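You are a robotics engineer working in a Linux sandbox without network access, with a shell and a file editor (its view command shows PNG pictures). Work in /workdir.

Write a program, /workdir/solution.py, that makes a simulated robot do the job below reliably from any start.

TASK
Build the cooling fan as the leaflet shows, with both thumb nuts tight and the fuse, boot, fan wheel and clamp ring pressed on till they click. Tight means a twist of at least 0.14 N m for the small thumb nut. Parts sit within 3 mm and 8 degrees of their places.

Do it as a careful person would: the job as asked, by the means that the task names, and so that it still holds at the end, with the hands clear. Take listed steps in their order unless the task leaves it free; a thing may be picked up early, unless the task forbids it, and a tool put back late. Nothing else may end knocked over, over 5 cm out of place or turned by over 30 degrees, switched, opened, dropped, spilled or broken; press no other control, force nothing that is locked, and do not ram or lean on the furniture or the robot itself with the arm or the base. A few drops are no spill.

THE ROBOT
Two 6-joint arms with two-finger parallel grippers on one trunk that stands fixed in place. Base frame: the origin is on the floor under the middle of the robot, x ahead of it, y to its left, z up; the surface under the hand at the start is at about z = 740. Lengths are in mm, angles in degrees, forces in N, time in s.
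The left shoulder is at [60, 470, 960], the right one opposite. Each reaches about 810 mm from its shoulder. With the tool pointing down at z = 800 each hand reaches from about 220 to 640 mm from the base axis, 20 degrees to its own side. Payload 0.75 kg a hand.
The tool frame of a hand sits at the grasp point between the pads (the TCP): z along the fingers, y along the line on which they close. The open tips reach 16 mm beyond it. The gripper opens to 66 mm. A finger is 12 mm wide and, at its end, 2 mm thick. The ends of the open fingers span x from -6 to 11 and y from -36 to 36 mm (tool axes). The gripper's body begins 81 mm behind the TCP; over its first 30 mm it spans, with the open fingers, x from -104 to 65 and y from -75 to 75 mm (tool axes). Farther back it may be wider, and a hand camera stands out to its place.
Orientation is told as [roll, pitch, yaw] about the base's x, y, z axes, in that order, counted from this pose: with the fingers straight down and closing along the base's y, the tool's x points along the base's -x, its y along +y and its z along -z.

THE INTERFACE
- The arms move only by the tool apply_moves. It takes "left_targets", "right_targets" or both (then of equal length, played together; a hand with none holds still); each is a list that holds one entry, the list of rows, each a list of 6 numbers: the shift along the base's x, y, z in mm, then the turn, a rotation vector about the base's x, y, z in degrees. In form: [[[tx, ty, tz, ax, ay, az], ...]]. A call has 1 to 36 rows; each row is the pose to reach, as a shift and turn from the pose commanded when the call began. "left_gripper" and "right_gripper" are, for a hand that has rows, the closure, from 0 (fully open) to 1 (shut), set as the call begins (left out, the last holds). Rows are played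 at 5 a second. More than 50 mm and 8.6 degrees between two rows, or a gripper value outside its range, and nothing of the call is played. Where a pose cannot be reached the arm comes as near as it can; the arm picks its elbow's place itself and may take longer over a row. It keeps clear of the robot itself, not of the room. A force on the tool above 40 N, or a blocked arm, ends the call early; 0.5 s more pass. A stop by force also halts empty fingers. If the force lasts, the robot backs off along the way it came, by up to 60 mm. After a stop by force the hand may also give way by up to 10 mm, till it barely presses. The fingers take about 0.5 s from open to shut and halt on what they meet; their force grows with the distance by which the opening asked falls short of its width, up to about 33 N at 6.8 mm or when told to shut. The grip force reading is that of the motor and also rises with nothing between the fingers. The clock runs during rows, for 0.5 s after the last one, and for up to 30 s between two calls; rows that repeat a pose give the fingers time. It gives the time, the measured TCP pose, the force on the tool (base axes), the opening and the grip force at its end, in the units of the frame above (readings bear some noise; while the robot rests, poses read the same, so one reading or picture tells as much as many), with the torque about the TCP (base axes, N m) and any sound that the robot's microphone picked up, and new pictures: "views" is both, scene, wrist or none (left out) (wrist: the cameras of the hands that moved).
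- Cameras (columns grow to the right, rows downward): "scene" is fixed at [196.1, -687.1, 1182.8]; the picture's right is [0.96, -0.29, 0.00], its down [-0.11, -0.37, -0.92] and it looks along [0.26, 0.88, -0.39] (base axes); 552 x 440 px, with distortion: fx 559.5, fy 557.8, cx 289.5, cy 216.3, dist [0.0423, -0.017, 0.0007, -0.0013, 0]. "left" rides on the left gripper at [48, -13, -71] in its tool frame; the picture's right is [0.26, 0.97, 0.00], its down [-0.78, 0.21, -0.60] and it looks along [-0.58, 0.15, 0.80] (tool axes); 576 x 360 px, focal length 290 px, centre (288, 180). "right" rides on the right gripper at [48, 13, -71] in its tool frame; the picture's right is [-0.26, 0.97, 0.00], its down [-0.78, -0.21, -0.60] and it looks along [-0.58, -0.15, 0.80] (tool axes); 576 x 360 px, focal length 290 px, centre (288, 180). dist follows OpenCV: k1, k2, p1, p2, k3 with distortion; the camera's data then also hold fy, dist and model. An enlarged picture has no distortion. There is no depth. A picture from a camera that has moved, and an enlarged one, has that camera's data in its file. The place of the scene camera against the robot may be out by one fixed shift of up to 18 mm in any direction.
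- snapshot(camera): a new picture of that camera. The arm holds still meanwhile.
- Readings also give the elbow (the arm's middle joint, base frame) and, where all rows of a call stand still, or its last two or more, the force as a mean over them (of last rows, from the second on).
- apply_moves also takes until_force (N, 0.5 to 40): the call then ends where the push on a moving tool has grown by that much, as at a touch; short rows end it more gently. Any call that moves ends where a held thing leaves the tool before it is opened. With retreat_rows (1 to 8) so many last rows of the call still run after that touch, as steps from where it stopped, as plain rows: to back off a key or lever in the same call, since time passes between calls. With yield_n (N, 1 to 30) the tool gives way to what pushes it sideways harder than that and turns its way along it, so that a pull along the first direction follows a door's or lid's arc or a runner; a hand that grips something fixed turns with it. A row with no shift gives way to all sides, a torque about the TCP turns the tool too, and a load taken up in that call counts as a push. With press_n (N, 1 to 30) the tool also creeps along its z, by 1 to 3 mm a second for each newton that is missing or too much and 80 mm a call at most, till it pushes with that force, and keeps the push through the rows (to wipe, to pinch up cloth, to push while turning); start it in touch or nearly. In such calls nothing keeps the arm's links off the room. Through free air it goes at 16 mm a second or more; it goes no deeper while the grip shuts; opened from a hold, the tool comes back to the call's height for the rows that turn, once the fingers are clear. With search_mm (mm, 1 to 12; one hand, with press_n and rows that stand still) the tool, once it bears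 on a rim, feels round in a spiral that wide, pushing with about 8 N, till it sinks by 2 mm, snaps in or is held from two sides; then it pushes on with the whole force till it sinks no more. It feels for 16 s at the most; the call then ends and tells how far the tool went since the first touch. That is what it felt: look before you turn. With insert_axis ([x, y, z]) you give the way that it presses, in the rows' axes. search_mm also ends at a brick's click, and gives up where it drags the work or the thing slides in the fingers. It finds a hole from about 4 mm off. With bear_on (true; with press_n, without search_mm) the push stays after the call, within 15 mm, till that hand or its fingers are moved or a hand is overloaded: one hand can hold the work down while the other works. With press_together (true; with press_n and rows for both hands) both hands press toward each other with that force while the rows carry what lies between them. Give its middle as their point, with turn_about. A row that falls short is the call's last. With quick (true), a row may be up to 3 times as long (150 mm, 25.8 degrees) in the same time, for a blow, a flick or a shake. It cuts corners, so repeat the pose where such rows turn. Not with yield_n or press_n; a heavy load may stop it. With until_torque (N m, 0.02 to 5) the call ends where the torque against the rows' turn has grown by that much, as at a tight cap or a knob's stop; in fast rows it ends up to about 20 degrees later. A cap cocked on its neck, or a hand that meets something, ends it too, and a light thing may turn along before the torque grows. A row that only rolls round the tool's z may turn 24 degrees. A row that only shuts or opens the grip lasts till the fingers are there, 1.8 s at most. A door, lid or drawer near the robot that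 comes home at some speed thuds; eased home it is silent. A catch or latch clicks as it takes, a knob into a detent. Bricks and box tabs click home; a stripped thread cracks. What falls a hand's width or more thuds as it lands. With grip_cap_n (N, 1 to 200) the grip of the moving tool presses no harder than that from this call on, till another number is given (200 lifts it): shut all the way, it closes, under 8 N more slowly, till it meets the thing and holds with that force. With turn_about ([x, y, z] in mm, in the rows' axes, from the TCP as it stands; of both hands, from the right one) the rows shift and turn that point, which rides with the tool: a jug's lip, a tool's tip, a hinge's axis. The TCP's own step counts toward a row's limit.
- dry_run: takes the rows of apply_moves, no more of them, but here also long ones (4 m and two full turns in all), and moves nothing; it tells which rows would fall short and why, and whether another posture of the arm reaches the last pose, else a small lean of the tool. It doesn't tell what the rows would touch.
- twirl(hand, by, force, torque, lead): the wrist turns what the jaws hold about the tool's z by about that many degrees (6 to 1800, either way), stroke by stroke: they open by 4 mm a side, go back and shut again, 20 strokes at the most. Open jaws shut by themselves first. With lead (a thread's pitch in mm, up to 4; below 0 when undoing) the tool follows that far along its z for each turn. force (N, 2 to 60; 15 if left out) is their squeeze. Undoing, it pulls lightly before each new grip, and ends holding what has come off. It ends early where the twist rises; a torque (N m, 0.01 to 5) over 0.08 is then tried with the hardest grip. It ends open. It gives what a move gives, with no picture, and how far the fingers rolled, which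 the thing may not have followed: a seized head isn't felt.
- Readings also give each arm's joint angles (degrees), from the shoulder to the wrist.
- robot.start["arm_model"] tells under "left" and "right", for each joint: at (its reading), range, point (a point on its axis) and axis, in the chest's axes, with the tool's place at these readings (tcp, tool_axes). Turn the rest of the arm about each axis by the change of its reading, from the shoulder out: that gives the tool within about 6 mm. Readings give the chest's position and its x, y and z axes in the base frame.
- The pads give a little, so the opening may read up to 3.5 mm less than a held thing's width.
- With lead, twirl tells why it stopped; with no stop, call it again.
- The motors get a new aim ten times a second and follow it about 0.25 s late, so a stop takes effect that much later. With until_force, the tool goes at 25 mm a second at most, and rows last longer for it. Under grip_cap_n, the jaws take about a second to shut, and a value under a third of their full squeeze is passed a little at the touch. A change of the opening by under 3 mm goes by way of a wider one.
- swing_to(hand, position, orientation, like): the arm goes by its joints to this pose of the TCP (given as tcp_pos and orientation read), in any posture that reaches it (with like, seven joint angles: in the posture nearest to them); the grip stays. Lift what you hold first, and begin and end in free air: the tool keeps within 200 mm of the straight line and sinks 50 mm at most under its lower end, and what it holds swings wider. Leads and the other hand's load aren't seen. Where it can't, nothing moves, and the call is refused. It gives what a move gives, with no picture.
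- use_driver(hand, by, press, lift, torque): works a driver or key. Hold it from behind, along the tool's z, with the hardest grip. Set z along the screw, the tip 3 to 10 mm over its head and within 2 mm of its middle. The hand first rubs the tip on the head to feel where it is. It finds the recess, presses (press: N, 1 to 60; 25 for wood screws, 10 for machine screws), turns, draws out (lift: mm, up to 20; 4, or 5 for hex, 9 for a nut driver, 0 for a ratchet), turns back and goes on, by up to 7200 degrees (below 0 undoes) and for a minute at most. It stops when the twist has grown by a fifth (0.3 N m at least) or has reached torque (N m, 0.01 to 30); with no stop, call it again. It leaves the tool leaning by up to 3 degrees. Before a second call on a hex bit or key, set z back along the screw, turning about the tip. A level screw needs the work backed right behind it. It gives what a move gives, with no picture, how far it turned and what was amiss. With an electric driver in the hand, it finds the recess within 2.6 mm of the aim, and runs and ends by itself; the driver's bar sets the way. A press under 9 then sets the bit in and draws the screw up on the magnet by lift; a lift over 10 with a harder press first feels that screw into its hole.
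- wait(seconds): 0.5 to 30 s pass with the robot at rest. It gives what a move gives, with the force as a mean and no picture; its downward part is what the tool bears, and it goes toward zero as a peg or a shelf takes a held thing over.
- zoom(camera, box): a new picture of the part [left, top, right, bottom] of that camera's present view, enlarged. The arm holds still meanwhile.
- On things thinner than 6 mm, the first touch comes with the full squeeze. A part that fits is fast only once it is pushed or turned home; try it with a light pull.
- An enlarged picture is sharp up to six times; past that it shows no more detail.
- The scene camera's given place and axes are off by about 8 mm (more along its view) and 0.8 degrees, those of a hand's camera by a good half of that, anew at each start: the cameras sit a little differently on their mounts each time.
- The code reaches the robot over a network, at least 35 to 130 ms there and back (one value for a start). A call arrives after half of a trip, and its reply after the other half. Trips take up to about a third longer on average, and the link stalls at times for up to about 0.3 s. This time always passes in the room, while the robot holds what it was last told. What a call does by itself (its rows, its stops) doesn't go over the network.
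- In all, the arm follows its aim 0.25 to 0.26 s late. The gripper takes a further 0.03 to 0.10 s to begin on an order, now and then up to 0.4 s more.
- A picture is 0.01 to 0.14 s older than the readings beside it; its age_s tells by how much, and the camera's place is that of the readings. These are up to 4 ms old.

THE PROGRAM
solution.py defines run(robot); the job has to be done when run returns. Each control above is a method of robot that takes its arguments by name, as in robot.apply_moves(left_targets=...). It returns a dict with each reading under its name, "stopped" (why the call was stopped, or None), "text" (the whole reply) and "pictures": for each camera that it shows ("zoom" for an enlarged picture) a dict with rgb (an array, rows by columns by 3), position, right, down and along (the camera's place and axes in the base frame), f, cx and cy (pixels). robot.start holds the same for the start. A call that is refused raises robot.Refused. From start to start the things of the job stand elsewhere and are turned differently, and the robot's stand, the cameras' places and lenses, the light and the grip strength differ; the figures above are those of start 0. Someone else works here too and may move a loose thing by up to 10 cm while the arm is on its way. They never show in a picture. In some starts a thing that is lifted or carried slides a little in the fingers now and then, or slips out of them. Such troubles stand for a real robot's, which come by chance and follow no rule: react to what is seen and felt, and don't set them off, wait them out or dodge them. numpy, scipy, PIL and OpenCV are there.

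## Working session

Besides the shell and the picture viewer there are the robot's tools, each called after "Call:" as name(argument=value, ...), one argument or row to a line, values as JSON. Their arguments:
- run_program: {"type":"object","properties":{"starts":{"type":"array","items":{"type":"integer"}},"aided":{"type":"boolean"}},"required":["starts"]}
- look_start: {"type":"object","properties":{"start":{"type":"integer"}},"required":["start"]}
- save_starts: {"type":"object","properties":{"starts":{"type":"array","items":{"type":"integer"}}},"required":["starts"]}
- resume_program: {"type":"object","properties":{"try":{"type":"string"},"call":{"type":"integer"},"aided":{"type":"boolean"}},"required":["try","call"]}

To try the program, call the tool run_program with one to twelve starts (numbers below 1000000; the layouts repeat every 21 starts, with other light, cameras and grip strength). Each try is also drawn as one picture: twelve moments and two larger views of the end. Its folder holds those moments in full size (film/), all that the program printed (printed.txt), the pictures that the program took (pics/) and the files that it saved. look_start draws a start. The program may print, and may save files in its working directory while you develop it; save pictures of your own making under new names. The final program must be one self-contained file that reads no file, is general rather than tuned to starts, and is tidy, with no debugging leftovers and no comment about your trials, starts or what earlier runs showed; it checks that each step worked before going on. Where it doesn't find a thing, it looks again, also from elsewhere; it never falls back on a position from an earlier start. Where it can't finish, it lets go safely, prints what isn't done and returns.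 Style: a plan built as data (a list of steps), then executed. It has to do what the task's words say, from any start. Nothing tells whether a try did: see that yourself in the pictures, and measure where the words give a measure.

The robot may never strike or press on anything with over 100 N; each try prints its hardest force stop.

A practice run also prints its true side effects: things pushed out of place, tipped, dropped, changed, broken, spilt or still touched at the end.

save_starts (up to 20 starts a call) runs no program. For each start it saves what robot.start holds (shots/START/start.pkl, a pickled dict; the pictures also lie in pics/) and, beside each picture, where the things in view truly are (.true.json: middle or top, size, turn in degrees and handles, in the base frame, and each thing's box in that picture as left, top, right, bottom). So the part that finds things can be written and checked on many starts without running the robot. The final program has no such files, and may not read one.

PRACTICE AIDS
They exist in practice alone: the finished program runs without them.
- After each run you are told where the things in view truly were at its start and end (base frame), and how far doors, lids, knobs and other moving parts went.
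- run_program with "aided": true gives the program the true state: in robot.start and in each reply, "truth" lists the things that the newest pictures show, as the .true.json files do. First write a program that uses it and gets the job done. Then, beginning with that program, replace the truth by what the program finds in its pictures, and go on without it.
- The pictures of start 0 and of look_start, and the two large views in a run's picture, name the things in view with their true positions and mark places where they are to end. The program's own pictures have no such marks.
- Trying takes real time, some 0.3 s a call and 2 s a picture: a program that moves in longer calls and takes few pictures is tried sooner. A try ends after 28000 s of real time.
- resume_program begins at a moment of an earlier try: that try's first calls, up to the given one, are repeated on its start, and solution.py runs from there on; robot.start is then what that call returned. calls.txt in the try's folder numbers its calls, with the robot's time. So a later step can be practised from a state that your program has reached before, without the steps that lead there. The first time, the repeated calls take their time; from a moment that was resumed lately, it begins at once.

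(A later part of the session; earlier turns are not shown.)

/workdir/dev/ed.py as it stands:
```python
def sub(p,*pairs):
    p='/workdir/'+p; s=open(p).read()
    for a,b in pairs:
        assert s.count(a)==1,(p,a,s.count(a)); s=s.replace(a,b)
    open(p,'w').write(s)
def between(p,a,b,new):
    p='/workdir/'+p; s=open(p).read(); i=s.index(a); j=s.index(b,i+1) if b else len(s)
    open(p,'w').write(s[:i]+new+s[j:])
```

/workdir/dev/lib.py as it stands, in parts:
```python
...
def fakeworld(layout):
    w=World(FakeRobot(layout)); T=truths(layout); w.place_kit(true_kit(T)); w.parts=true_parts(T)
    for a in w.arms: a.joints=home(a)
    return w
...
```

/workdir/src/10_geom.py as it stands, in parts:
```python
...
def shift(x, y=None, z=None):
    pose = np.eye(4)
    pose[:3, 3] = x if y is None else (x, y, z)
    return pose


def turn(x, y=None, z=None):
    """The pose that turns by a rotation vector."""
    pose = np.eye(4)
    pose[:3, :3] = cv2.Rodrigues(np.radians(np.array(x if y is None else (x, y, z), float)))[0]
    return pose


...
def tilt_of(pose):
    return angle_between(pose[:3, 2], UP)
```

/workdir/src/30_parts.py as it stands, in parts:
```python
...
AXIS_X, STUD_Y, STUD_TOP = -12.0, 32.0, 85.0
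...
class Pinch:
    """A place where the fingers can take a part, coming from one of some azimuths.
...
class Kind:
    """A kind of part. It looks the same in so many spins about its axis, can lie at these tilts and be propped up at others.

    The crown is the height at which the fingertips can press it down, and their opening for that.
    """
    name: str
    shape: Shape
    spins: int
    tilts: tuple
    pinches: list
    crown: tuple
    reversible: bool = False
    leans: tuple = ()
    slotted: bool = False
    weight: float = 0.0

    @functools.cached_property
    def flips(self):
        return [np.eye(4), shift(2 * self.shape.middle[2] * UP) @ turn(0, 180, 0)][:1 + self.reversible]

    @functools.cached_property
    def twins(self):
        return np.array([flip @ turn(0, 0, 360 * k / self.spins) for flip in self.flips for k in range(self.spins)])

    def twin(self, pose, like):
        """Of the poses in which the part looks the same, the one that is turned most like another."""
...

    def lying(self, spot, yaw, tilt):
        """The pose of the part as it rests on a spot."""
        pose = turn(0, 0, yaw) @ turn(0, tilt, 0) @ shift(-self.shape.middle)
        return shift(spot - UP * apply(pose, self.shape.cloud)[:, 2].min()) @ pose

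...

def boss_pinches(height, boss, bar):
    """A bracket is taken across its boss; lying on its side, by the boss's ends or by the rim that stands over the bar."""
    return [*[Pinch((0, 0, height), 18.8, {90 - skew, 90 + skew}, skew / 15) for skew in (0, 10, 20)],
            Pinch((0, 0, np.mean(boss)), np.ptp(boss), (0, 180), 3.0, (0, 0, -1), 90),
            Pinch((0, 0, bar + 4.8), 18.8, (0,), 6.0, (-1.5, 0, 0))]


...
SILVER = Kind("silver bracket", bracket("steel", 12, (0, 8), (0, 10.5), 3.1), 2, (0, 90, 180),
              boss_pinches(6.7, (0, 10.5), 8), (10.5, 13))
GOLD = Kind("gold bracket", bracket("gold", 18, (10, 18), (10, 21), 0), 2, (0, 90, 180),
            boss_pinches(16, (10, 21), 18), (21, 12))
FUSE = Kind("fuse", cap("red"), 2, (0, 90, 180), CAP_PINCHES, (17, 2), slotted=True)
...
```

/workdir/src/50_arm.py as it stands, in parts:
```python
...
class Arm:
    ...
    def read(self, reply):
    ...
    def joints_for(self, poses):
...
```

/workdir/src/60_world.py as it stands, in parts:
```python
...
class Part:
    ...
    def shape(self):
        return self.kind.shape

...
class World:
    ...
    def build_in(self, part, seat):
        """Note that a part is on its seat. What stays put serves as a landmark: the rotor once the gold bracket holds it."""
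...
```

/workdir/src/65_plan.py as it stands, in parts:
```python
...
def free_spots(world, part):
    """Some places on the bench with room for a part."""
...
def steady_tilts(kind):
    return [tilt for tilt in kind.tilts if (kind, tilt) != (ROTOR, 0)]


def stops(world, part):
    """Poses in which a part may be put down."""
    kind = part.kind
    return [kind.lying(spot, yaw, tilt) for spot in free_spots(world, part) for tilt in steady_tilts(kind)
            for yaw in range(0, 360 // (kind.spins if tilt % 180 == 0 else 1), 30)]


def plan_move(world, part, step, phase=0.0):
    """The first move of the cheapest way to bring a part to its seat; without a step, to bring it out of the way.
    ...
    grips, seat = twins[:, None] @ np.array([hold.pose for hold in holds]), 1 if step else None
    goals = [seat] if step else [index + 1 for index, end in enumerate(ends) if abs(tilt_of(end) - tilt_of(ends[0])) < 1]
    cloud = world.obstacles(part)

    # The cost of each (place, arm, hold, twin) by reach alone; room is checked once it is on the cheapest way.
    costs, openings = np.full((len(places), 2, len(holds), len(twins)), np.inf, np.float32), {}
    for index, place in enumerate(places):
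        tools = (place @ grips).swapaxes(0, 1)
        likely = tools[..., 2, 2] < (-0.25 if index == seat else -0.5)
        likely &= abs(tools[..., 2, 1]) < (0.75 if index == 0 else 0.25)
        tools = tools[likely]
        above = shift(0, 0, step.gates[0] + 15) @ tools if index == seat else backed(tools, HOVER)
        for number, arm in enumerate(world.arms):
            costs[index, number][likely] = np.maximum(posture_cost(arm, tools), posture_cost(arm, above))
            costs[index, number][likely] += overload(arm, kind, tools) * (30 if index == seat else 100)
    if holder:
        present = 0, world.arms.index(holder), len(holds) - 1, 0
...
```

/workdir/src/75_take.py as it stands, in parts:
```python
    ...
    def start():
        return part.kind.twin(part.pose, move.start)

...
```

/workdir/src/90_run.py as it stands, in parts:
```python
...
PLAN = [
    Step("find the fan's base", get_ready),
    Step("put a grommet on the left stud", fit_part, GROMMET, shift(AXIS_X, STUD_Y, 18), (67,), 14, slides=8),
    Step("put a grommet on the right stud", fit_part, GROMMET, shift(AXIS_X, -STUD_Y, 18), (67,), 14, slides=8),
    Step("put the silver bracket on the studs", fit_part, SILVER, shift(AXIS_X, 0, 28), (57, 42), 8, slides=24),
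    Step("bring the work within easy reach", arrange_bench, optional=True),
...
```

View /tmp/a.png

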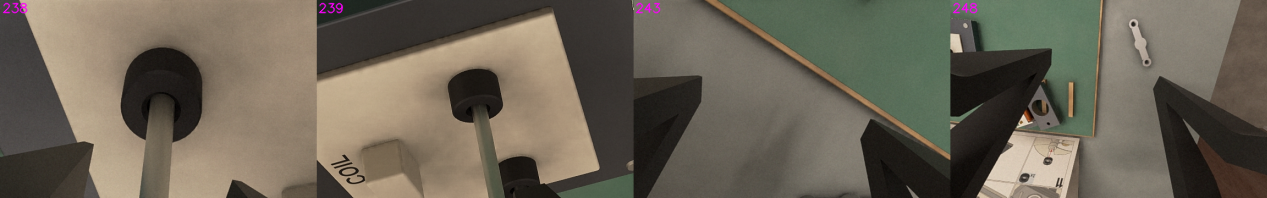

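```bash
cd /workdir; python - <<EOF
exec(open('/workdir/dev/ed.py').read())
sub('src/30_parts.py',
('''    The crown is the height at which the fingertips can press it down, and their opening for that.
''','''    The crown is the height at which the fingertips can press it down, and their opening for that.
    Stood on its end at one of its slants and let go, it tips onto its foot.
'''),
('''    weight: float = 0.0

    @functools''','''    weight: float = 0.0
    slants: tuple = ()

    @functools'''),
('''    def lying(self, spot, yaw, tilt):''','''    def lying(self, spot, yaw, tilt, slant=0):'''),
('''turn(0, 0, yaw) @ turn(0, tilt, 0) @ shift(-self.shape.middle)''','''turn(0, 0, yaw) @ turn(slant, tilt, 0) @ shift(-self.shape.middle)'''),
('''def boss_pinches(height, boss, bar):
    """A bracket is taken across its boss; lying on its side, by the boss's ends or by the rim that stands over the bar."""''',
'''def boss_pinches(height, boss, bar):
    """A bracket is taken across its boss; lying on its side, by the boss's ends or by the rim that stands over the bar.

    It is turned over by a leg.
    """'''),
('''            Pinch((0, 0, bar + 4.8), 18.8, (0,), 6.0, (-1.5, 0, 0))]''','''            Pinch((0, 0, bar + 4.8), 18.8, (0,), 6.0, (-1.5, 0, 0)),
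            Pinch((0, STUD_Y, bar / 2 + 1), 15, (90, 270), 30.0)]'''),
('''boss_pinches(6.7, (0, 10.5), 8), (10.5, 13))''','''boss_pinches(6.7, (0, 10.5), 8), (10.5, 13), slants=(75,))'''),
('''boss_pinches(16, (10, 21), 18), (21, 12))''','''boss_pinches(16, (10, 21), 18), (21, 12), slants=(65,))'''))
sub('src/65_plan.py',
('''    """Poses in which a part may be put down."""
    kind = part.kind
    return [kind.lying(spot, yaw, tilt) for spot in free_spots(world, part) for tilt in steady_tilts(kind)
            for yaw in range(0, 360 // (kind.spins if tilt % 180 == 0 else 1), 30)]
''','''    """Poses in which a part may be put down."""
    kind, spots = part.kind, free_spots(world, part)
    steady = [kind.lying(spot, yaw, tilt) for spot in spots for tilt in steady_tilts(kind)
              for yaw in range(0, 360 // (kind.spins if tilt % 180 == 0 else 1), 30)]
    aslant = [kind.lying(spot, yaw, 0, slant) for spot in spots for slant in kind.slants for yaw in range(0, 360, 15)]
    return steady + aslant * (tilt_of(part.pose) > 135)
'''),
('''(-0.25 if index == seat else -0.5)''','''(-0.25 if index == seat else -0.1 if abs(place[2, 1]) > 0.8 and kind.slants else -0.5)'''))
EOF
sed -i 's/aslant \* (tilt_of(part.pose) > 135)/aslant if tilt_of(part.pose) > 135 else steady/' src/65_plan.py
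cd dev; export OMP_NUM_THREADS=1; cat > flip2.py <<'EOF'
from lib import *
i=int(sys.argv[1]); step=PLAN[i]; kind=step.kind
for slant in map(int,sys.argv[2:]):
  kind.slants=(slant,)
  for spot,yaw in (((-53,346,-12.),118),((-190,-250,-12.),20)):
    w=fakeworld(17); w.parts=[p for p in w.parts if p.kind is not kind]
    for s in PLAN[:i]:
        if s.action is fit_part and s.kind is not kind:
            p=next(p for p in w.parts if p.kind is s.kind and not p.fitted); w.build_in(p,s.seat)
    part=Part(kind,kind.lying(np.array(spot),yaw,180)); w.parts.append(part); t=time.time(); out=[]
    for _ in range(3):
        m=plan_move(w,part,step)
        if not m: out.append('NONE'); break
        p,q=m.start@m.hold.pose,m.end@m.hold.pose
        out.append('%s y%d L%d %s->T%d L%d %s'%(m.arm.name,m.hold.pinch.point[1],180-tilt_of(p),m.arm.joints_for(p).astype(int),round(tilt_of(m.end)),180-tilt_of(q),m.arm.joints_for(q).astype(int))); part.pose=m.end
        if tilt_of(m.end)<135: break
    print(kind.name[:4],slant,*out,'%.0fs'%(time.time()-t),flush=True)
EOF
(timeout 280 python flip2.py 3 75 65 55 & timeout 280 python flip2.py 8 65 55; wait) | sed -E 's/ +/ /g'
```

```text
silv 75 left y0 L40 [ 5 55 70 -14 92 -18]->T75 L65 [ -4 49 88 -54 87 142] 1s
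gold 65 left y0 L45 [ 6 59 64 -15 98 -18]->T65 L70 [ -1 52 87 -55 91 144] 1s
silv 75 right y0 L45 [ 66 56 72 -29 87 -33]->T75 L60 [ 28 55 71 71 62 -119] 1s
gold 65 right y0 L45 [ 66 56 72 -29 87 -33]->T65 L70 [ 26 52 86 84 67 -135] 2s
silv 65 left y0 L45 [ 6 59 64 -15 98 -18]->T65 L70 [ -3 52 86 -57 90 144] 3s
silv 65 right y0 L45 [ 66 56 72 -29 87 -33]->T65 L70 [ 26 59 71 81 68 -126] 4s
gold 55 left y0 L45 [ 6 59 64 -15 98 -18]->T55 L80 [ -65 58 81 130 49 -150] 12s
gold 55 right y0 L45 [ 66 56 72 -29 87 -33]->T55 L80 [ 63 49 106 -125 64 160] 13s
silv 55 left y0 L15 [ 1 38 95 -7 60 -21]->T180 L15 [-34 37 94 14 57 46] left y0 L50 [ -5 38 113 -72 52 -35]->T55 L75 [ -55 42 125 106 71 -168] 35s
silv 55 right y0 L15 [ 57 39 93 -14 57 -43]->T180 L15 [ 51 60 46 -15 70 -93] left y0 L50 [-58 55 73 78 21 82]->T55 L75 [ -55 42 125 106 71 -168] 40s
```

```bash
cd /workdir && md5sum solution.py && ls && ls src && diff -r src /tmp/src_bak10 | head -150
```

```text
8fd7b8da69f50d4ff0cef8d5be2d9c33  solution.py
__pycache__
build.sh
ckpt
dev
dg.sh
lg.sh
mont.py
ov.py
pics
runs
shots
show_true.py
solution.py
src
start0
tw.sh
10_geom.py
20_shape.py
30_parts.py
35_hand.py
40_vision.py
50_arm.py
60_world.py
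65_plan.py
70_find.py
75_take.py
78_bench.py
80_skills.py
85_nuts.py
90_run.py
diff -r src/30_parts.py /tmp/src_bak10/30_parts.py
128d127
<     Stood on its end at one of its slants and let go, it tips onto its foot.
140d138
<     slants: tuple = ()
157c155
<     def lying(self, spot, yaw, tilt, slant=0):
---
>     def lying(self, spot, yaw, tilt):
159c157
<         pose = turn(0, 0, yaw) @ turn(slant, tilt, 0) @ shift(-self.shape.middle)
---
>         pose = turn(0, 0, yaw) @ turn(0, tilt, 0) @ shift(-self.shape.middle)
178,181c176
<     """A bracket is taken across its boss; lying on its side, by the boss's ends or by the rim that stands over the bar.
< 
<     It is turned over by a leg.
<     """
---
>     """A bracket is taken across its boss; lying on its side, by the boss's ends or by the rim that stands over the bar."""
184,185c179
<             Pinch((0, 0, bar + 4.8), 18.8, (0,), 6.0, (-1.5, 0, 0)),
<             Pinch((0, STUD_Y, bar / 2 + 1), 15, (90, 270), 30.0)]
---
>             Pinch((0, 0, bar + 4.8), 18.8, (0,), 6.0, (-1.5, 0, 0))]
198c192
<               boss_pinches(6.7, (0, 10.5), 8), (10.5, 13), slants=(75,))
---
>               boss_pinches(6.7, (0, 10.5), 8), (10.5, 13))
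200c194
<             boss_pinches(16, (10, 21), 18), (21, 12), slants=(65,))
---
>             boss_pinches(16, (10, 21), 18), (21, 12))
diff -r src/65_plan.py /tmp/src_bak10/65_plan.py
151,155c151,153
<     kind, spots = part.kind, free_spots(world, part)
<     steady = [kind.lying(spot, yaw, tilt) for spot in spots for tilt in steady_tilts(kind)
<               for yaw in range(0, 360 // (kind.spins if tilt % 180 == 0 else 1), 30)]
<     aslant = [kind.lying(spot, yaw, 0, slant) for spot in spots for slant in kind.slants for yaw in range(0, 360, 15)]
<     return steady + aslant if tilt_of(part.pose) > 135 else steady
---
>     kind = part.kind
>     return [kind.lying(spot, yaw, tilt) for spot in free_spots(world, part) for tilt in steady_tilts(kind)
>             for yaw in range(0, 360 // (kind.spins if tilt % 180 == 0 else 1), 30)]
177c175
<         likely = tools[..., 2, 2] < (-0.25 if index == seat else -0.1 if abs(place[2, 1]) > 0.8 and kind.slants else -0.5)
---
>         likely = tools[..., 2, 2] < (-0.25 if index == seat else -0.5)
```

```bash
cd /workdir && cat build.sh && cat dev/harness.py | head -60 && ls runs | tail -15
```

```text
#!/bin/sh
# build.sh [extra dev files...] -> solution.py
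cd /workdir && cat src/*.py "$@" > solution.py && python -m py_compile solution.py && wc -l solution.py

# ======== dev harness ========
import pickle,os,time,glob,traceback
np.set_printoptions(precision=2,suppress=True,linewidth=200)
_LOG=open('log.txt','w'); _S=dict(n=0,n0=0,clock=0,img=0,t0=time.time(),world=None,truth=[],step=0,last=None)
def log(*a): print('[%d %.0f %.0f]'%(_S['n']+_S['n0'],_S['clock'],time.time()-_S['t0']),*a,file=_LOG,flush=True)
class Abort(BaseException): pass
class Proxy:
    def __init__(s,r): s._r=r; s.start=r.start; s.Refused=r.Refused
    def __getattr__(s,k):
        f=getattr(s._r,k)
        def g(**kw):
            if os.path.exists('/tmp/abort') or os.path.exists('abort'): raise Abort()
            _S['n']+=1; t=time.time(); r=f(**kw); _S['clock']=r.get('clock',_S['clock']); kk='pic' if k in('zoom','snapshot') else 'sim'; _S[kk]=_S.get(kk,0)+time.time()-t
            if r.get('truth'): _S['truth']=r['truth']
            if k not in('zoom','snapshot'):
                extra=[l for l in r['text'].split('\n') if not l.startswith(('clock','left_','right_','chest','left joints','right joints','stops so far'))]
                if extra: log('   TEXT',k,extra)
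            return r
        return g
def overlay(pic,items):
    im=(255*(pic.rgb/255.)**.7).astype(np.uint8)
    for sh,pose,col,scr in items:
        for p in trace(sh,pose,pic,scr).pixels: cv2.circle(im,(int(p[0]*16),int(p[1]*16)),12,col,-1,cv2.LINE_AA,4)
    if im.shape[1]>576:
        c=np.clip(pic.project(items[0][1][:3,3]),(288,180),pic.size-(288,180)).astype(int); im=im[c[1]-180:c[1]+180,c[0]-288:c[0]+288]
    return im
def keep(tag,ims):
    os.makedirs('o',exist_ok=True); _S['img']+=1
    cv2.imwrite('o/%03d_%s.jpg'%(_S['img'],tag.replace(' ','_')),np.hstack(ims)[...,::-1],[1,90]); return 'o%03d'%_S['img']
def wrapf(owner,name):
    def deco(w):
        f=owner[name] if isinstance(owner,dict) else getattr(owner,name)
        g=lambda *a,**k: w(f,*a,**k)
        owner.__setitem__(name,g) if isinstance(owner,dict) else setattr(owner,name,g)
    return deco
def ps(T): return '%s tilt %.0f %s yaw %.1f'%(T[:3,3].round(1),tilt_of(T),np.degrees(T[:2,2]).round(1),heading(T[:3,0]))
def slim(p):
    q=copy.copy(p); q.smooth=None; q.fields={}; q.screens=[]; d=dict(q.__dict__); d['rgb']=cv2.imencode('.jpg',p.rgb,[1,98,cv2.IMWRITE_JPEG_SAMPLING_FACTOR,cv2.IMWRITE_JPEG_SAMPLING_FACTOR_444])[1]; return d
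G=globals()
def near_truth(part,pose):
    w=_S['world']; F=[t for t in _S['truth'] if NAMES.get(t['name']) is part.kind]
    if not F or 'kit' not in _S: return ''
    mid=apply(pose,part.shape.middle); t=min(F,key=lambda t:norm(apply(_S['kit'],t['centre'])-mid))
    return 'TRUE d%s T%d Y%d z%s'%((mid-apply(_S['kit'],t['centre'])).round(),t['tilt'],t['yaw'],np.array(t['foot_top_z'])-752)
def flush_fit():
    if _S['last']:
        world,part,pictures,b,r,st=_S['last']; _S['last']=None; scr=[(world.bench,np.eye(4))]+world.solids(part)
        o=keep(part.kind.name,[overlay(p,[(part.shape,r.pose,(255,0,255),scr),(BASE,world.base,(0,255,255),world.solids())]) for p in pictures])
        pickle.dump(dict(pics=[slim(p) for p in pictures],before=b,after=r.pose,state=st,kind=part.kind.name,part=world.parts.index(part) if part in world.parts else None),open('o/%s.pkl'%o[1:],'wb'))
        log(' refit',o,part.kind.name,'sc %.2f sh %.2f gr %.1f'%(r.score,r.share,100*r.grown),ps(r.pose),'moved',difference(part.kind.twin(r.pose,b),b).round(1),near_truth(part,r.pose))
@wrapf(G,'refit')
def _(f,world,part,pictures,reach,prior):
    b=part.pose; r=f(world,part,pictures,reach,prior); L=_S['last']
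    if L and (L[1] is not part or L[2][0] is not pictures[0]): flush_fit(); L=None
    if not L or r.score>L[4].score: _S['last']=(world,part,pictures,b,r,L[5] if L else copy.deepcopy(state_of(world)))
    return r
@wrapf(Arm,'call')
def _(f,arm,*a,**k): flush_fit(); return f(arm,*a,**k)
@wrapf(World,'take_bearings')
04:50 run_program runs >=4 starts concurrently (44 min for 4). Added 2-peak rough search, identify, mistrust, int8 fields. src_bak7 = run 043 code
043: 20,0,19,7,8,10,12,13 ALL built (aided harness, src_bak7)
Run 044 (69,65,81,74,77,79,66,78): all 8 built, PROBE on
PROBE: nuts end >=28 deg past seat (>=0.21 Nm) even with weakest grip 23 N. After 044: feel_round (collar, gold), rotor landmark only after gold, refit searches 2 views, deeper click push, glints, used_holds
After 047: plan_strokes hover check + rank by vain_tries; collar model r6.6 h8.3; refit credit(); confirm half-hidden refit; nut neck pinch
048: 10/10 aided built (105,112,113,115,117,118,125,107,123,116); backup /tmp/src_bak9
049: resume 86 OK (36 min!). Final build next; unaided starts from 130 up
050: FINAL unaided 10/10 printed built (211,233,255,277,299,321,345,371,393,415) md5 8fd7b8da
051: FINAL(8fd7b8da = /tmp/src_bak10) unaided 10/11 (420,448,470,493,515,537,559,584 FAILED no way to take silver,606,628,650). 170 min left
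050_start345
050_start371
050_start393
050_start415
051_start420
051_start448
051_start470
051_start493
051_start515
051_start537
051_start559
051_start584
051_start606
051_start628
051_start650
```

```bash
cd /workdir && sed -n 118,205p src/30_parts.py
```

```text
    cost: float = 0.0
    offset: tuple = (0, 0, 0)
    roll: float = 0.0


@dataclass(eq=False)
class Kind:
    """A kind of part. It looks the same in so many spins about its axis, can lie at these tilts and be propped up at others.

    The crown is the height at which the fingertips can press it down, and their opening for that.
    Stood on its end at one of its slants and let go, it tips onto its foot.
    """
    name: str
    shape: Shape
    spins: int
    tilts: tuple
    pinches: list
    crown: tuple
    reversible: bool = False
    leans: tuple = ()
    slotted: bool = False
    weight: float = 0.0
    slants: tuple = ()

    def flips(self):
        return [np.eye(4), shift(2 * self.shape.middle[2] * UP) @ turn(0, 180, 0)][:1 + self.reversible]

    def twins(self):
        return np.array([flip @ turn(0, 0, 360 * k / self.spins) for flip in self.flips for k in range(self.spins)])

    def twin(self, pose, like):
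        """Of the poses in which the part looks the same, the one that is turned most like another."""
        pose = min((pose @ flip for flip in self.flips), key=lambda twin: angle_between(twin[:3, 2], like[:3, 2]))
        between = pose[:3, :3].T @ like[:3, :3]
        spin = heading((between[0, 0] + between[1, 1], between[1, 0] - between[0, 1]))
        return pose @ turn(0, 0, spin if self.spins == ROUND else spin - wrap(spin, 360 / self.spins))

    def lying(self, spot, yaw, tilt, slant=0):
        """The pose of the part as it rests on a spot."""
        pose = turn(0, 0, yaw) @ turn(slant, tilt, 0) @ shift(-self.shape.middle)
        return shift(spot - UP * apply(pose, self.shape.cloud)[:, 2].min()) @ pose

    def laid_flat(self, pose, floor):
        """The nearest pose in which the part rests on a level floor."""
        twins = [*self.twins, *(self.twins @ turn(0, 0, 90) if self.slotted else ())]
        ups = [pose[:3, :3] @ (turn(0, tilt, 0) @ twin)[2, :3] for tilt in self.tilts for twin in twins]
        middle = shift(apply(pose, self.shape.middle))
        pose = middle @ swing(max(ups, key=lambda up: up[2]), UP) @ inv(middle) @ pose
        return shift(0, 0, floor - apply(pose, self.shape.cloud)[:, 2].min()) @ pose


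def ground(points, margin=0.0):
    """The height of the board or the table under some points."""
    x, y = points[..., 0], points[..., 1]
    return np.where((x > BOARD_X[0] - margin) & (x < BOARD_X[1] + margin) & (abs(y) < BOARD_Y[1] + margin), 0.0, TABLE)


def boss_pinches(height, boss, bar):
    """A bracket is taken across its boss; lying on its side, by the boss's ends or by the rim that stands over the bar.

    It is turned over by a leg.
    """
    return [*[Pinch((0, 0, height), 18.8, {90 - skew, 90 + skew}, skew / 15) for skew in (0, 10, 20)],
            Pinch((0, 0, np.mean(boss)), np.ptp(boss), (0, 180), 3.0, (0, 0, -1), 90),
            Pinch((0, 0, bar + 4.8), 18.8, (0,), 6.0, (-1.5, 0, 0)),
            Pinch((0, STUD_Y, bar / 2 + 1), 15, (90, 270), 30.0)]


ROUND = 24
CAP_PINCHES = [Pinch((0, 0, 11.5), 11, (0, 90)), Pinch((0, 0, 14), 11, (0, 90), 1.5, (-2.5, 0, 0)),
               Pinch((0, 0, 11.5), 14.8, (45, 135), 18.0), Pinch((0, 0, 14), 14.8, (45, 135), 19.5, (-2.5, 0, 0)),
               *[Pinch((0, 0, height), 11, (0, 90), 3.0, (-1.5, 0, -2.5)) for height in (5, 12)],
               Pinch((0, 0, 8.5), 17, (0, 180), 4.0, (0, 0, -1), 90)]
GROMMET = Kind("grommet", sleeve(8, 10, "black", 2.8), ROUND, (0, 90), [Pinch((0, 0, 6.5), 16)], (10, 9.5), True, (45,))
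COLLAR = Kind("collar", sleeve(6.6, 8.3, "white", 2.8), ROUND, (0, 90), [Pinch((0, 0, 5.7), 13.2)], (8, 8.5), True, (45,))
RING = Kind("clamp ring", sleeve(9.8, 9, "gloss", 5.9), ROUND, (0, 90), [Pinch((0, 0, z), 19.6) for z in (6.2, 2.8)], (9, 15),
            True, (45,))
SILVER = Kind("silver bracket", bracket("steel", 12, (0, 8), (0, 10.5), 3.1), 2, (0, 90, 180),
              boss_pinches(6.7, (0, 10.5), 8), (10.5, 13), slants=(75,))
GOLD = Kind("gold bracket", bracket("gold", 18, (10, 18), (10, 21), 0), 2, (0, 90, 180),
            boss_pinches(16, (10, 21), 18), (21, 12), slants=(65,))
FUSE = Kind("fuse", cap("red"), 2, (0, 90, 180), CAP_PINCHES, (17, 2), slotted=True)
BOOT = Kind("boot", cap("blue"), 2, (0, 90, 180), CAP_PINCHES, (17, 2), slotted=True)
WHEEL = Kind("fan wheel", wheel(), 5, (0,),
             [Pinch((0, 0, 28.5), 20, range(0, 72, 12)), Pinch((0, 0, 37.5), 12, range(0, 72, 12), 1.5)], (41, 2), leans=(18,))
COIL_PINCHES = [Pinch((26, 0, 21.3), 38, (0, 180)), Pinch((26, 0, 22.6), 38, (0, 180), 0.4),
```

```bash
cd /workdir && sed -n 110,230p src/65_plan.py
```

```text
        body = apply(tools[0], arm.shape().cloud[arm.shape().cloud[:, 2] < -30])
        room = min(room, trunk, own + 1, floor + 3, (body[:, 2] - ground(body, 5)).min() - 4)
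        options.append((crowding(room) + (14 - spare) / 4, hold.pinch.width + spare))
        if options[0][0] < 1.5:
            break
    return min(options)


def seat_cost(arm, hold, seat, step, cloud):
    """The cost of lowering a part, letting go and drawing back, and how far above its seat to let go."""
    width, options = hold.pinch.width, [(np.inf, 0)]
    heights = np.arange(0, step.gates[0] + 9, 4.0)
    rooms = np.minimum.accumulate([min(gap(arm.shape(width), shift(0, 0, z) @ seat @ hold.pose, cloud)) for z in heights[::-1]])
    for z, room in zip(heights, rooms[::-1]):
        early = z * (2 if step.clicks else 0.25)
        if z <= step.slides and early + crowding(room + 1) < min(options)[0]:
            away = [backed(shift(0, 0, z) @ seat @ hold.pose, distance) for distance in (0, 6, 14, 26, HOVER)]
            options.append((early + crowding(min(room, *hand_gaps(arm, width + 4, away, cloud) + 1) + 1), z))
    return min(options)


def free_spots(world, part):
    """Some places on the bench with room for a part."""
    others, radius = world.obstacles(part), part.shape.radius
    others = others[others[:, 2] > ground(others) + 1][::4, :2]
    spots = np.array([(x, y, 0) for x in range(-300, 81, 20) for y in range(-380, 381, 20)], float)
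    spots[:, 2] = ground(spots)
    ahead, aside = apply(inv(world.robot_base), spots)[:, :2].T
    level = ground(spots, radius + 12) == ground(spots, -radius - 12)
    free = cKDTree(others).query(spots[:, :2])[0] - radius
    merit = np.where(level & (free > 12) & (ahead > 270), 2 * np.minimum(free, 60), -1e6)
    chosen = {int(np.argmax(merit - np.hypot(ahead - x, aside - y))) for x, y in ((330, 0), (420, 0), (400, 200), (400, -200))}
    return spots[sorted(chosen)]


def steady_tilts(kind):
    return [tilt for tilt in kind.tilts if (kind, tilt) != (ROTOR, 0)]


def stops(world, part):
    """Poses in which a part may be put down."""
    kind, spots = part.kind, free_spots(world, part)
    steady = [kind.lying(spot, yaw, tilt) for spot in spots for tilt in steady_tilts(kind)
              for yaw in range(0, 360 // (kind.spins if tilt % 180 == 0 else 1), 30)]
    aslant = [kind.lying(spot, yaw, 0, slant) for spot in spots for slant in kind.slants for yaw in range(0, 360, 15)]
    return steady + aslant if tilt_of(part.pose) > 135 else steady


def plan_move(world, part, step, phase=0.0):
    """The first move of the cheapest way to bring a part to its seat; without a step, to bring it out of the way.

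    If there is none, leans of the hand between the usual ones are tried, by a phase in degrees.
    """
    kind, holder = part.kind, world.holder(part)
    twins = kind.twins[:kind.spins] if part.has_a_top else kind.twins
    holds = holds_of(kind, phase) + ([Hold(inv(holder.held), holder.pinch)] if holder else [])
    level = turn(0, 0, heading(part.pose[:3, 2])) @ turn(0, tilt_of(part.pose), 0)
    ends = [stop for stop in stops(world, part) if step or norm(stop[:2, 3] - part.pose[:2, 3]) > 90]
    places = np.array([kind.twin(part.pose, level), *([world.base @ step.seat] if step else []), *ends])
    grips, seat = twins[:, None] @ np.array([hold.pose for hold in holds]), 1 if step else None
    goals = [seat] if step else [index + 1 for index, end in enumerate(ends) if abs(tilt_of(end) - tilt_of(ends[0])) < 1]
    cloud = world.obstacles(part)

    # The cost of each (place, arm, hold, twin) by reach alone; room is checked once it is on the cheapest way.
    costs, openings = np.full((len(places), 2, len(holds), len(twins)), np.inf, np.float32), {}
    for index, place in enumerate(places):
        tools = (place @ grips).swapaxes(0, 1)
        likely = tools[..., 2, 2] < (-0.25 if index == seat else -0.1 if abs(place[2, 1]) > 0.8 and kind.slants else -0.5)
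        likely &= abs(tools[..., 2, 1]) < (0.75 if index == 0 else 0.25)
        tools = tools[likely]
        above = shift(0, 0, step.gates[0] + 15) @ tools if index == seat else backed(tools, HOVER)
        for number, arm in enumerate(world.arms):
            costs[index, number][likely] = np.maximum(posture_cost(arm, tools), posture_cost(arm, above))
            costs[index, number][likely] += overload(arm, kind, tools) * (30 if index == seat else 100)
    if holder:
        present = 0, world.arms.index(holder), len(holds) - 1, 0
        costs[0] = costs[:, 1 - present[1], -1] = np.inf
        costs[present] = openings[present] = 0
        costs[1, :, -1] += np.inf if part.needs_new_hold else 0
    cheapest = costs.min(3).reshape(len(places), -1)

    def check(index, number, hold, twin):
        arm, pose, opening = world.arms[number], places[index] @ twins[twin], 0
        cost = hold_cost(kind, holds[hold], arm.side) if hold < len(holds_of(kind, phase)) else 0
        if np.isinf(cost):
            costs[:, number, hold] = np.inf
        elif index == seat:
            extra, opening = seat_cost(arm, holds[hold], pose, step, cloud)
            cost += extra + 5 * part.used_holds.count(holds[hold])
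        else:
            extra, opening = table_cost(arm, kind, holds[hold], pose, cloud)
            tool = pose @ holds[hold].pose
            cost = cost / 2 + extra + imbalance(kind, holds[hold], pose) / 3
            cost += sum(4 for failed in part.failed_grips if index == 0 and norm(difference(tool, failed)) < 20)
        costs[index, number, hold, twin] += cost
        cheapest[:, number * len(holds) + hold] = costs[:, number, hold].min(1)
        openings[index, number, hold, twin] = opening

    for _ in range(3000):
        way = cheapest_way(cheapest, goals)
        if not way:
            break
        keys = [(index, *divmod(choice, len(holds))) for index, choice in way]
        keys = [(*key, int(costs[key].argmin())) for key in keys]
        unchecked = [key for key in keys if key not in openings]
        if not unchecked:
            start, end = (places[index] @ twins[twin] for index, _, _, twin in keys[:2])
            (_, number, hold, _), is_last = keys[0], keys[1][0] == seat
            return Move(world.arms[number], holds[hold], start, end, openings[keys[0]], is_last, openings[keys[1]])
        for key in set(unchecked):
            check(*key)
    return plan_move(world, part, step, phase + 1.25) if phase < 3 and not holder else None


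def cheapest_way(costs, goals):
    """The (place, choice) pairs of up to four moves from place 0 to one of some goals, by costs[place, choice]."""
    reached = np.where(np.arange(len(costs)) == 0, 0, np.inf)
    trail, best, way = [], np.inf, []
    for _ in range(4):
        carrying = reached[:, None] + costs
        leaving = carrying.min(0) + costs
```

```bash
cd /workdir && cat src/75_take.py
```

```text
# ---------------------------------------------------------------------------
# Taking a part and putting it down
# ---------------------------------------------------------------------------

MOST_VAIN_TRIES = 5


def read_slot(part, pose, picture, screens):
    """Look for the slot on the ends of a fuse or boot. Gives how the part's frame has to be turned to suit what is seen."""
    x, y = (grid.ravel() for grid in np.meshgrid(*[np.linspace(-3.8, 3.8, 31)] * 2))
    other_end, correction = shift(2 * part.shape.middle[2] * UP) @ turn(0, 180, 0), np.eye(4)
    for end in (np.eye(4), other_end):
        points = apply(pose @ end, np.c_[x, y, x * 0 - 0.2])
        is_averted = angle_between((pose @ end)[:3, 2], points[0] - picture.eye) > 62
        if part.slot_seen or is_averted or not picture.shows(points, screens).all():
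            continue
        light = picture.colours(points).max(1) + 4
        dark = np.clip(0.85 - light / np.median(light), 0, 0.3)
        if dark[np.hypot(x, y) < 3].mean() > 0.03:
            part.slot_seen = True
            across, along = np.diag(np.cov([x, y], aweights=dark))
            return end @ turn(0, 0, 90 * (across > along))
        correction = end @ other_end
    return correction


def inspect(world, arm, part, reach):
    """Look closely at a loose part and note how it lies. Gives whether it is there."""
    pictures = world.look((arm, part.cloud, reach))

    def fitted(guess):
        known = Fit(guess.pose, information=loosened(guess.information, 1.5, 2))
        fits = [refit(world, part, pictures, reach, fused(known, rest)) for rest in world.grounded(guess)]
        return fits[-1] if fits[-1].score > fits[0].score - 0.07 else fits[0]

    fit = fitted(part)
    if is_doubtful(fit):
        fresh = fit_near(world, part.kind, spot_of(world, part), pictures, part)
        fresh = fitted(Part(part.kind, part.kind.twin(fresh.pose, part.pose))) if fresh.score else fresh
        if fresh.score > fit.score + 0.08:
            fit, part.slot_seen = fresh, False
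    if fit.score > 0.36:
        part.pose, part.information = fit.pose, fit.information
        if part.kind.slotted:
            part.pose = part.pose @ read_slot(part, part.pose, pictures[0], world.screens(part))
    return fit.score > 0.36


def keep_in_sight(world, arm, part, reach):
    if not inspect(world, arm, part, reach):
        world.lose(part)
        raise Trouble(f"the {part.kind.name} isn't where it was", 0.7)


def measure_load(world, arm, viewers):
    """See how the part sits in the hand, in which it may have slid or swung. Gives whether it was seen."""
    part, pads = arm.part, arm.pose @ PADS
    cloud = apply(arm.pose @ arm.held, part.shape.cloud)
    pictures = world.look(*[(viewer, np.vstack([cloud, cloud - 15 * UP]), 7) for viewer in viewers])
    information = sureness((1.2, 0.5 * len(viewers), 1), (1.5, 4, 1.5), arm.pose)
    fit = refit(world, part, pictures, 5, Fit(part.pose, information=information))
    if is_doubtful(fit):
        swung = [pads @ turn(0, angle, 0) @ inv(pads) @ part.pose for angle in range(-90, 91, 5)]
        turns = [pose for picture in pictures for _, pose in slide(part.shape, swung, picture, 10, 0.9, world.screens(part))[:3]]
        starts = [shift(pads[:3, 3] - (pose @ inv(part.pose) @ pads)[:3, 3]) @ pose for pose in turns]
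        moved = best_fit(refit(world, part, pictures, 10, Fit(start, information=information / 6)) for start in starts)
        fit = moved if moved.score > max(fit.score, SEEN) + 0.04 else fit
    if fit.score > 0.36:
        part.pose, arm.held = fit.pose, inv(arm.pose) @ fit.pose
    return fit.score > 0.36


def show_foot(world, arm):
    """Hold the foot of a fuse or boot up to the other hand's camera, to see how its slot runs."""
    viewer, part, options = arm.other, arm.part, []
    ways = np.array([turn(0, tilt, 0) @ turn(0, 0, spin) @ inv(arm.held) for tilt in (55, 70, 85) for spin in range(0, 360, 20)])
    for ahead, aside, azimuth in itertools.product((340, 420), (-90, 0, 90), range(10, 140, 20)):
        focus = apply(world.robot_base, (ahead, aside, 980))
        post, tools = aimed(viewer, focus, azimuth * arm.side, 0, 215), shift(focus) @ turn(0, 0, azimuth * arm.side) @ ways
        margins = np.minimum(joint_margin(arm.joints_for(tools)), min(joint_margin(viewer.joints_for(post)), 18))
        options += [(margin + tilt_of(tool @ arm.held) / 10 - norm(arm.joints_for(tool) - arm.joints) / 40, tool, post)
                    for margin, tool in zip(margins, tools) if margin > 2]
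    for _, tool, post in sorted(options, key=lambda option: -option[0]):
        foot = apply(tool @ arm.held, 7 * spokes(1, 1))
        if (viewer.view_from(post, FULL_WIDTH).shows(foot, [(arm.shape(), tool)]).all()
                and ball_gap(arm.balls(arm.joints_for(tool)), viewer.balls(viewer.joints_for(post))) > 35):
            travel(world, arm, arm.joints_for(tool))
            travel(world, viewer, viewer.joints_for(post), FULL_WIDTH, insist=False)
            world.pause()
            picture = viewer.zoom(part.cloud, 12)
            fit = refit(world, part, [picture], 12, Fit(part.pose, information=sureness(4, 3)))
            if fit.score > 0.3:
                arm.held = arm.held @ read_slot(part, fit.pose, picture, ())
            travel(world, viewer, home(viewer), insist=False)
            break
    part.needs_new_hold = not part.slot_seen


def reach_down(arm, tool):
    """Bring the open fingers around a part, ending early where they touch the bench."""
    arm.glide(backed(tool, 3.5), 5)
    free = arm.force[2]
    for _ in range(4):
        if arm.settle(tool @ PADS, PADS, 0.9, 1, np.array([1, 1, 0.8, 0.25, 0.25, 0.2])) < 0.9:
            break
        if arm.force[2] > min(free, 5) + 7:
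            tool = shift(0, 0, (arm.pose @ PADS - tool @ PADS)[2, 3] + 0.5) @ tool
            arm.edge_toward(tool @ PADS, PADS, np.array([1, 1, 1, 0.25, 0.25, 0.2]))
            break


def grasp(world, part, move):
    arm, pinch, planned = move.arm, move.hold.pinch, move.start @ move.hold.pose

    def start():
        return part.kind.twin(part.pose, move.start)

    def look(reach):
        keep_in_sight(world, arm, part, reach)
        change = norm(difference(start() @ move.hold.pose, planned) * (1, 1, 1, 0.7, 0.7, 0.7))
        if change > 14 or change > 2.5 and np.isinf(table_cost(arm, part.kind, move.hold, start(), world.obstacles(part))[0]):
            raise Trouble(f"the {part.kind.name} lies otherwise than it seemed", 0.4)

    part.vain_tries += 1
    if part.vain_tries > MOST_VAIN_TRIES:
        world.mistrust(part)
        raise Trouble(f"the {part.kind.name} can't be got hold of", 0)
    approach(world, arm, [backed(planned, HOVER), planned], FULL_WIDTH)
    for other in world.resting(part):
        if not other.fitted and arm.shape(move.opening).distance(apply(inv(planned), other.cloud)).min() < 9:
            inspect(world, arm, other, 8)
    look(14)
    arm.glide(backed(start() @ move.hold.pose, 18), width=move.opening)
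    look(5)
    part.failed_grips.append(planned)
    reach_down(arm, start() @ move.hold.pose)
    arm.grip(0, grip_cap_n=6)
    for _ in range(3):
        arm.grip(0, grip_cap_n=200)
        if arm.squeeze > 12:
            break
    if not -2.5 < arm.width - pinch.width < 0.4:
        arm.grip(move.opening)
        arm.glide(backed(arm.pose, HOVER))
        part.information = sureness(4, 6)
        keep_in_sight(world, arm, part, 20)
        raise Trouble(f"the fingers missed the {part.kind.name}")
    part.failed_grips.clear()
    part.used_holds.append(move.hold)
    held = inv(arm.pose) @ start()
    arm.part, arm.pinch, arm.held = part, pinch, shift(0, -apply(held, pinch.point)[1], 0) @ held
    part.needs_new_hold, part.vain_tries = False, 0


def draw_nearer(world, arm):
    """Slide a held part along the bench for as long as it is too far out to be lifted."""
    cloud, tool = world.obstacles(), arm.pose
    cloud, inward = cloud[cloud[:, 2] > arm.part.cloud[:, 2].min() + 4], heading(arm.shoulder[:3, 3] - tool[:3, 3])
    steps = [shift(apply(turn(0, 0, inward + swerve), (15, 0, 0.2))) for swerve in (0, -25, 25, -50, 50)]
    for _ in range(10):
        if arm.is_overloaded:
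            tool = max(steps, key=lambda step: min(gap(arm.part.shape, step @ step @ tool @ arm.held, cloud)[1], 12)) @ tool
            arm.follow(arm.joints_for(line_to(arm.pose, tool, 8)), touching=True)
    arm.part.pose = arm.pose @ arm.held


def pick(world, part, move):
    """Take a part and lift it, away from what stands beside it and pulling harder if it is stuck."""
    arm = move.arm
    grasp(world, part, move)
    draw_nearer(world, arm)
    others, start = world.obstacles(), arm.pose
    near = others[cKDTree(part.cloud[:, :2]).query(others[:, :2], distance_upper_bound=5)[0] < 5]
    beside = near[near[:, 2] > part.middle[2]]
    away = (part.middle - beside).sum(0) * (1, 1, 0) / max(len(beside), 1)
    arm.glide(shift(10 * UP + (4 * unit(away) if norm(away) > 5 and part.shape.radius < 20 else 0)) @ start, 6, touching=True)
    for pull in (8, 14, 20, 25, None):
        if arm.pose[2, 3] > start[2, 3] + 4.5:
            break
        if not pull:
            release(world, arm)
            raise Trouble(f"the {part.kind.name} is stuck", 2)
        arm.follow([arm.joints_for(shift(0, 0, 5) @ start)], touching=True, strain=arm.strain(arm.held, pull * UP))
    arm.glide(shift(0, 0, max(24, near[:, 2].max(initial=0) + 13 - part.cloud[:, 2].min())) @ arm.pose, 10)
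    measure_load(world, arm, [arm])


def wiggle(arm, push):
    """Shove the held part to and fro on its studs while bearing down on it."""
    forces = [(3 * x, 3 * y, -push) for x, y in ((1, 0), (-1, 0), (0, 1), (0, -1), (0, 0)) for _ in range(2)]
    arm.follow([arm.joints] * len(forces), touching=True, strain=np.array([arm.strain(arm.held, force) for force in forces]))


def lower(arm, goal, stride, force, threaded=False, astray=np.inf):
    """Lower the held part to a pose or till it clicks, in steps that keep it in line. Gives how far above the pose it ends."""
    push, width, had_clicked = 0.0, arm.width, arm.clicked
    while True:
        if arm.part and arm.width < width - 2:
            arm.part.needs_new_hold, arm.part.slot_seen = True, False
            raise Trouble(f"the {arm.part.kind.name} has turned in the fingers")
        miss = (goal - arm.pose @ arm.held)[:3, 3]
        is_astray = (threaded or push > 3) and norm(miss[:2]) > astray
        if -miss[2] < 0.5 or push > force or is_astray or (arm.clicked and not had_clicked):
            return -miss[2]
        step = min(2.5 if push else stride, -miss[2])
        if threaded and push > 3:
            wiggle(arm, push)
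        else:
            aim = shift(*np.clip(miss[:2], -0.7, 0.7) * (push > 3), -miss[2] - step) @ goal
            arm.edge_toward(aim, arm.held, np.array([1, 1, 0.6, 0.3, 0.3, 0.3]), threaded or push > 0, max(push - 1, 0))
        sunk = (goal - arm.pose @ arm.held)[2, 3] - miss[2]
        push = 1.3 * push + 1.5 if sunk < 0.3 * step else max(0.6 * push - 1.5, 0)


def release(world, arm):
    arm.part.pose, arm.part = arm.pose @ arm.held, None
    opening = arm.width + 7
    for _ in range(3):
        with contextlib.suppress(Stopped):
            arm.follow([arm.joints], touching=True)
            arm.grip(opening)
            break
    arm.glide(backed(arm.pose, HOVER), 12)


def put_down(world, arm, end):
    part, tool = arm.part, end @ inv(arm.held)
    approach(world, arm, [shift(0, 0, 28) @ tool, tool])
    measure_load(world, arm, [arm])
    if norm(rotvec(part.kind.twin(end, part.pose) @ inv(part.pose))) < 15:
        tool = part.kind.twin(end, part.pose) @ inv(arm.held)
    lowest = np.vstack([apply(tool @ arm.held, part.shape.cloud), apply(tool, arm.shape().cloud)])
    end = shift(0, 0, (ground(lowest) - lowest[:, 2]).max()) @ tool @ arm.held
    arm.glide(shift(0, 0, 3) @ end @ inv(arm.held), 6)
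    lower(arm, shift(0, 0, -3) @ end, 2, 2)
    release(world, arm)
    part.pose, part.information = placed(end, np.r_[part.pose[:2, 3], end[2, 3]]), sureness(2, 3)
    keep_in_sight(world, arm, part, 18)


def put_away(world, arm):
    """Put the held part down on a free spot, as nearly flat as it can be the way it sits in the hand."""
    part, middle = arm.part, apply(arm.held, arm.part.shape.middle)
    tools = np.array([shift(spot + UP * part.shape.radius) @ leaning(heading(spot - arm.shoulder[:3, 3]), lean) @ shift(-middle)
                      for spot in free_spots(world, part) for lean in range(-40, 51, 5)])
    topple = np.array([min(abs(tilt_of(tool @ arm.held) - abs(tilt)) for tilt in steady_tilts(part.kind)) for tool in tools])
    put_down(world, arm, tools[(posture_cost(arm, tools) + topple / 4).argmin()] @ arm.held)


def empty_hands(world, but=()):
    for arm in world.arms:
        if arm.part and arm.part not in but:
            put_away(world, arm)


def move_aside(world, part):
    """Bring a loose part to a free spot. Gives whether there was a way."""
    move = plan_move(world, part, None)
    if move:
        pick(world, part, move)
        put_down(world, move.arm, move.end)
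    return bool(move)


def make_room(world, part):
    """Move a loose part that keeps the fingers from another one."""
    tree = cKDTree(part.cloud)
    gaps = {other: tree.query(other.cloud)[0].min() for other in world.resting(part) if not other.fitted}
    if not any(move_aside(world, other) for other in sorted(gaps, key=gaps.get) if gaps[other] < 45):
        world.lose(part)
        raise Trouble(f"there is no way to take the {part.kind.name}", 3)
```

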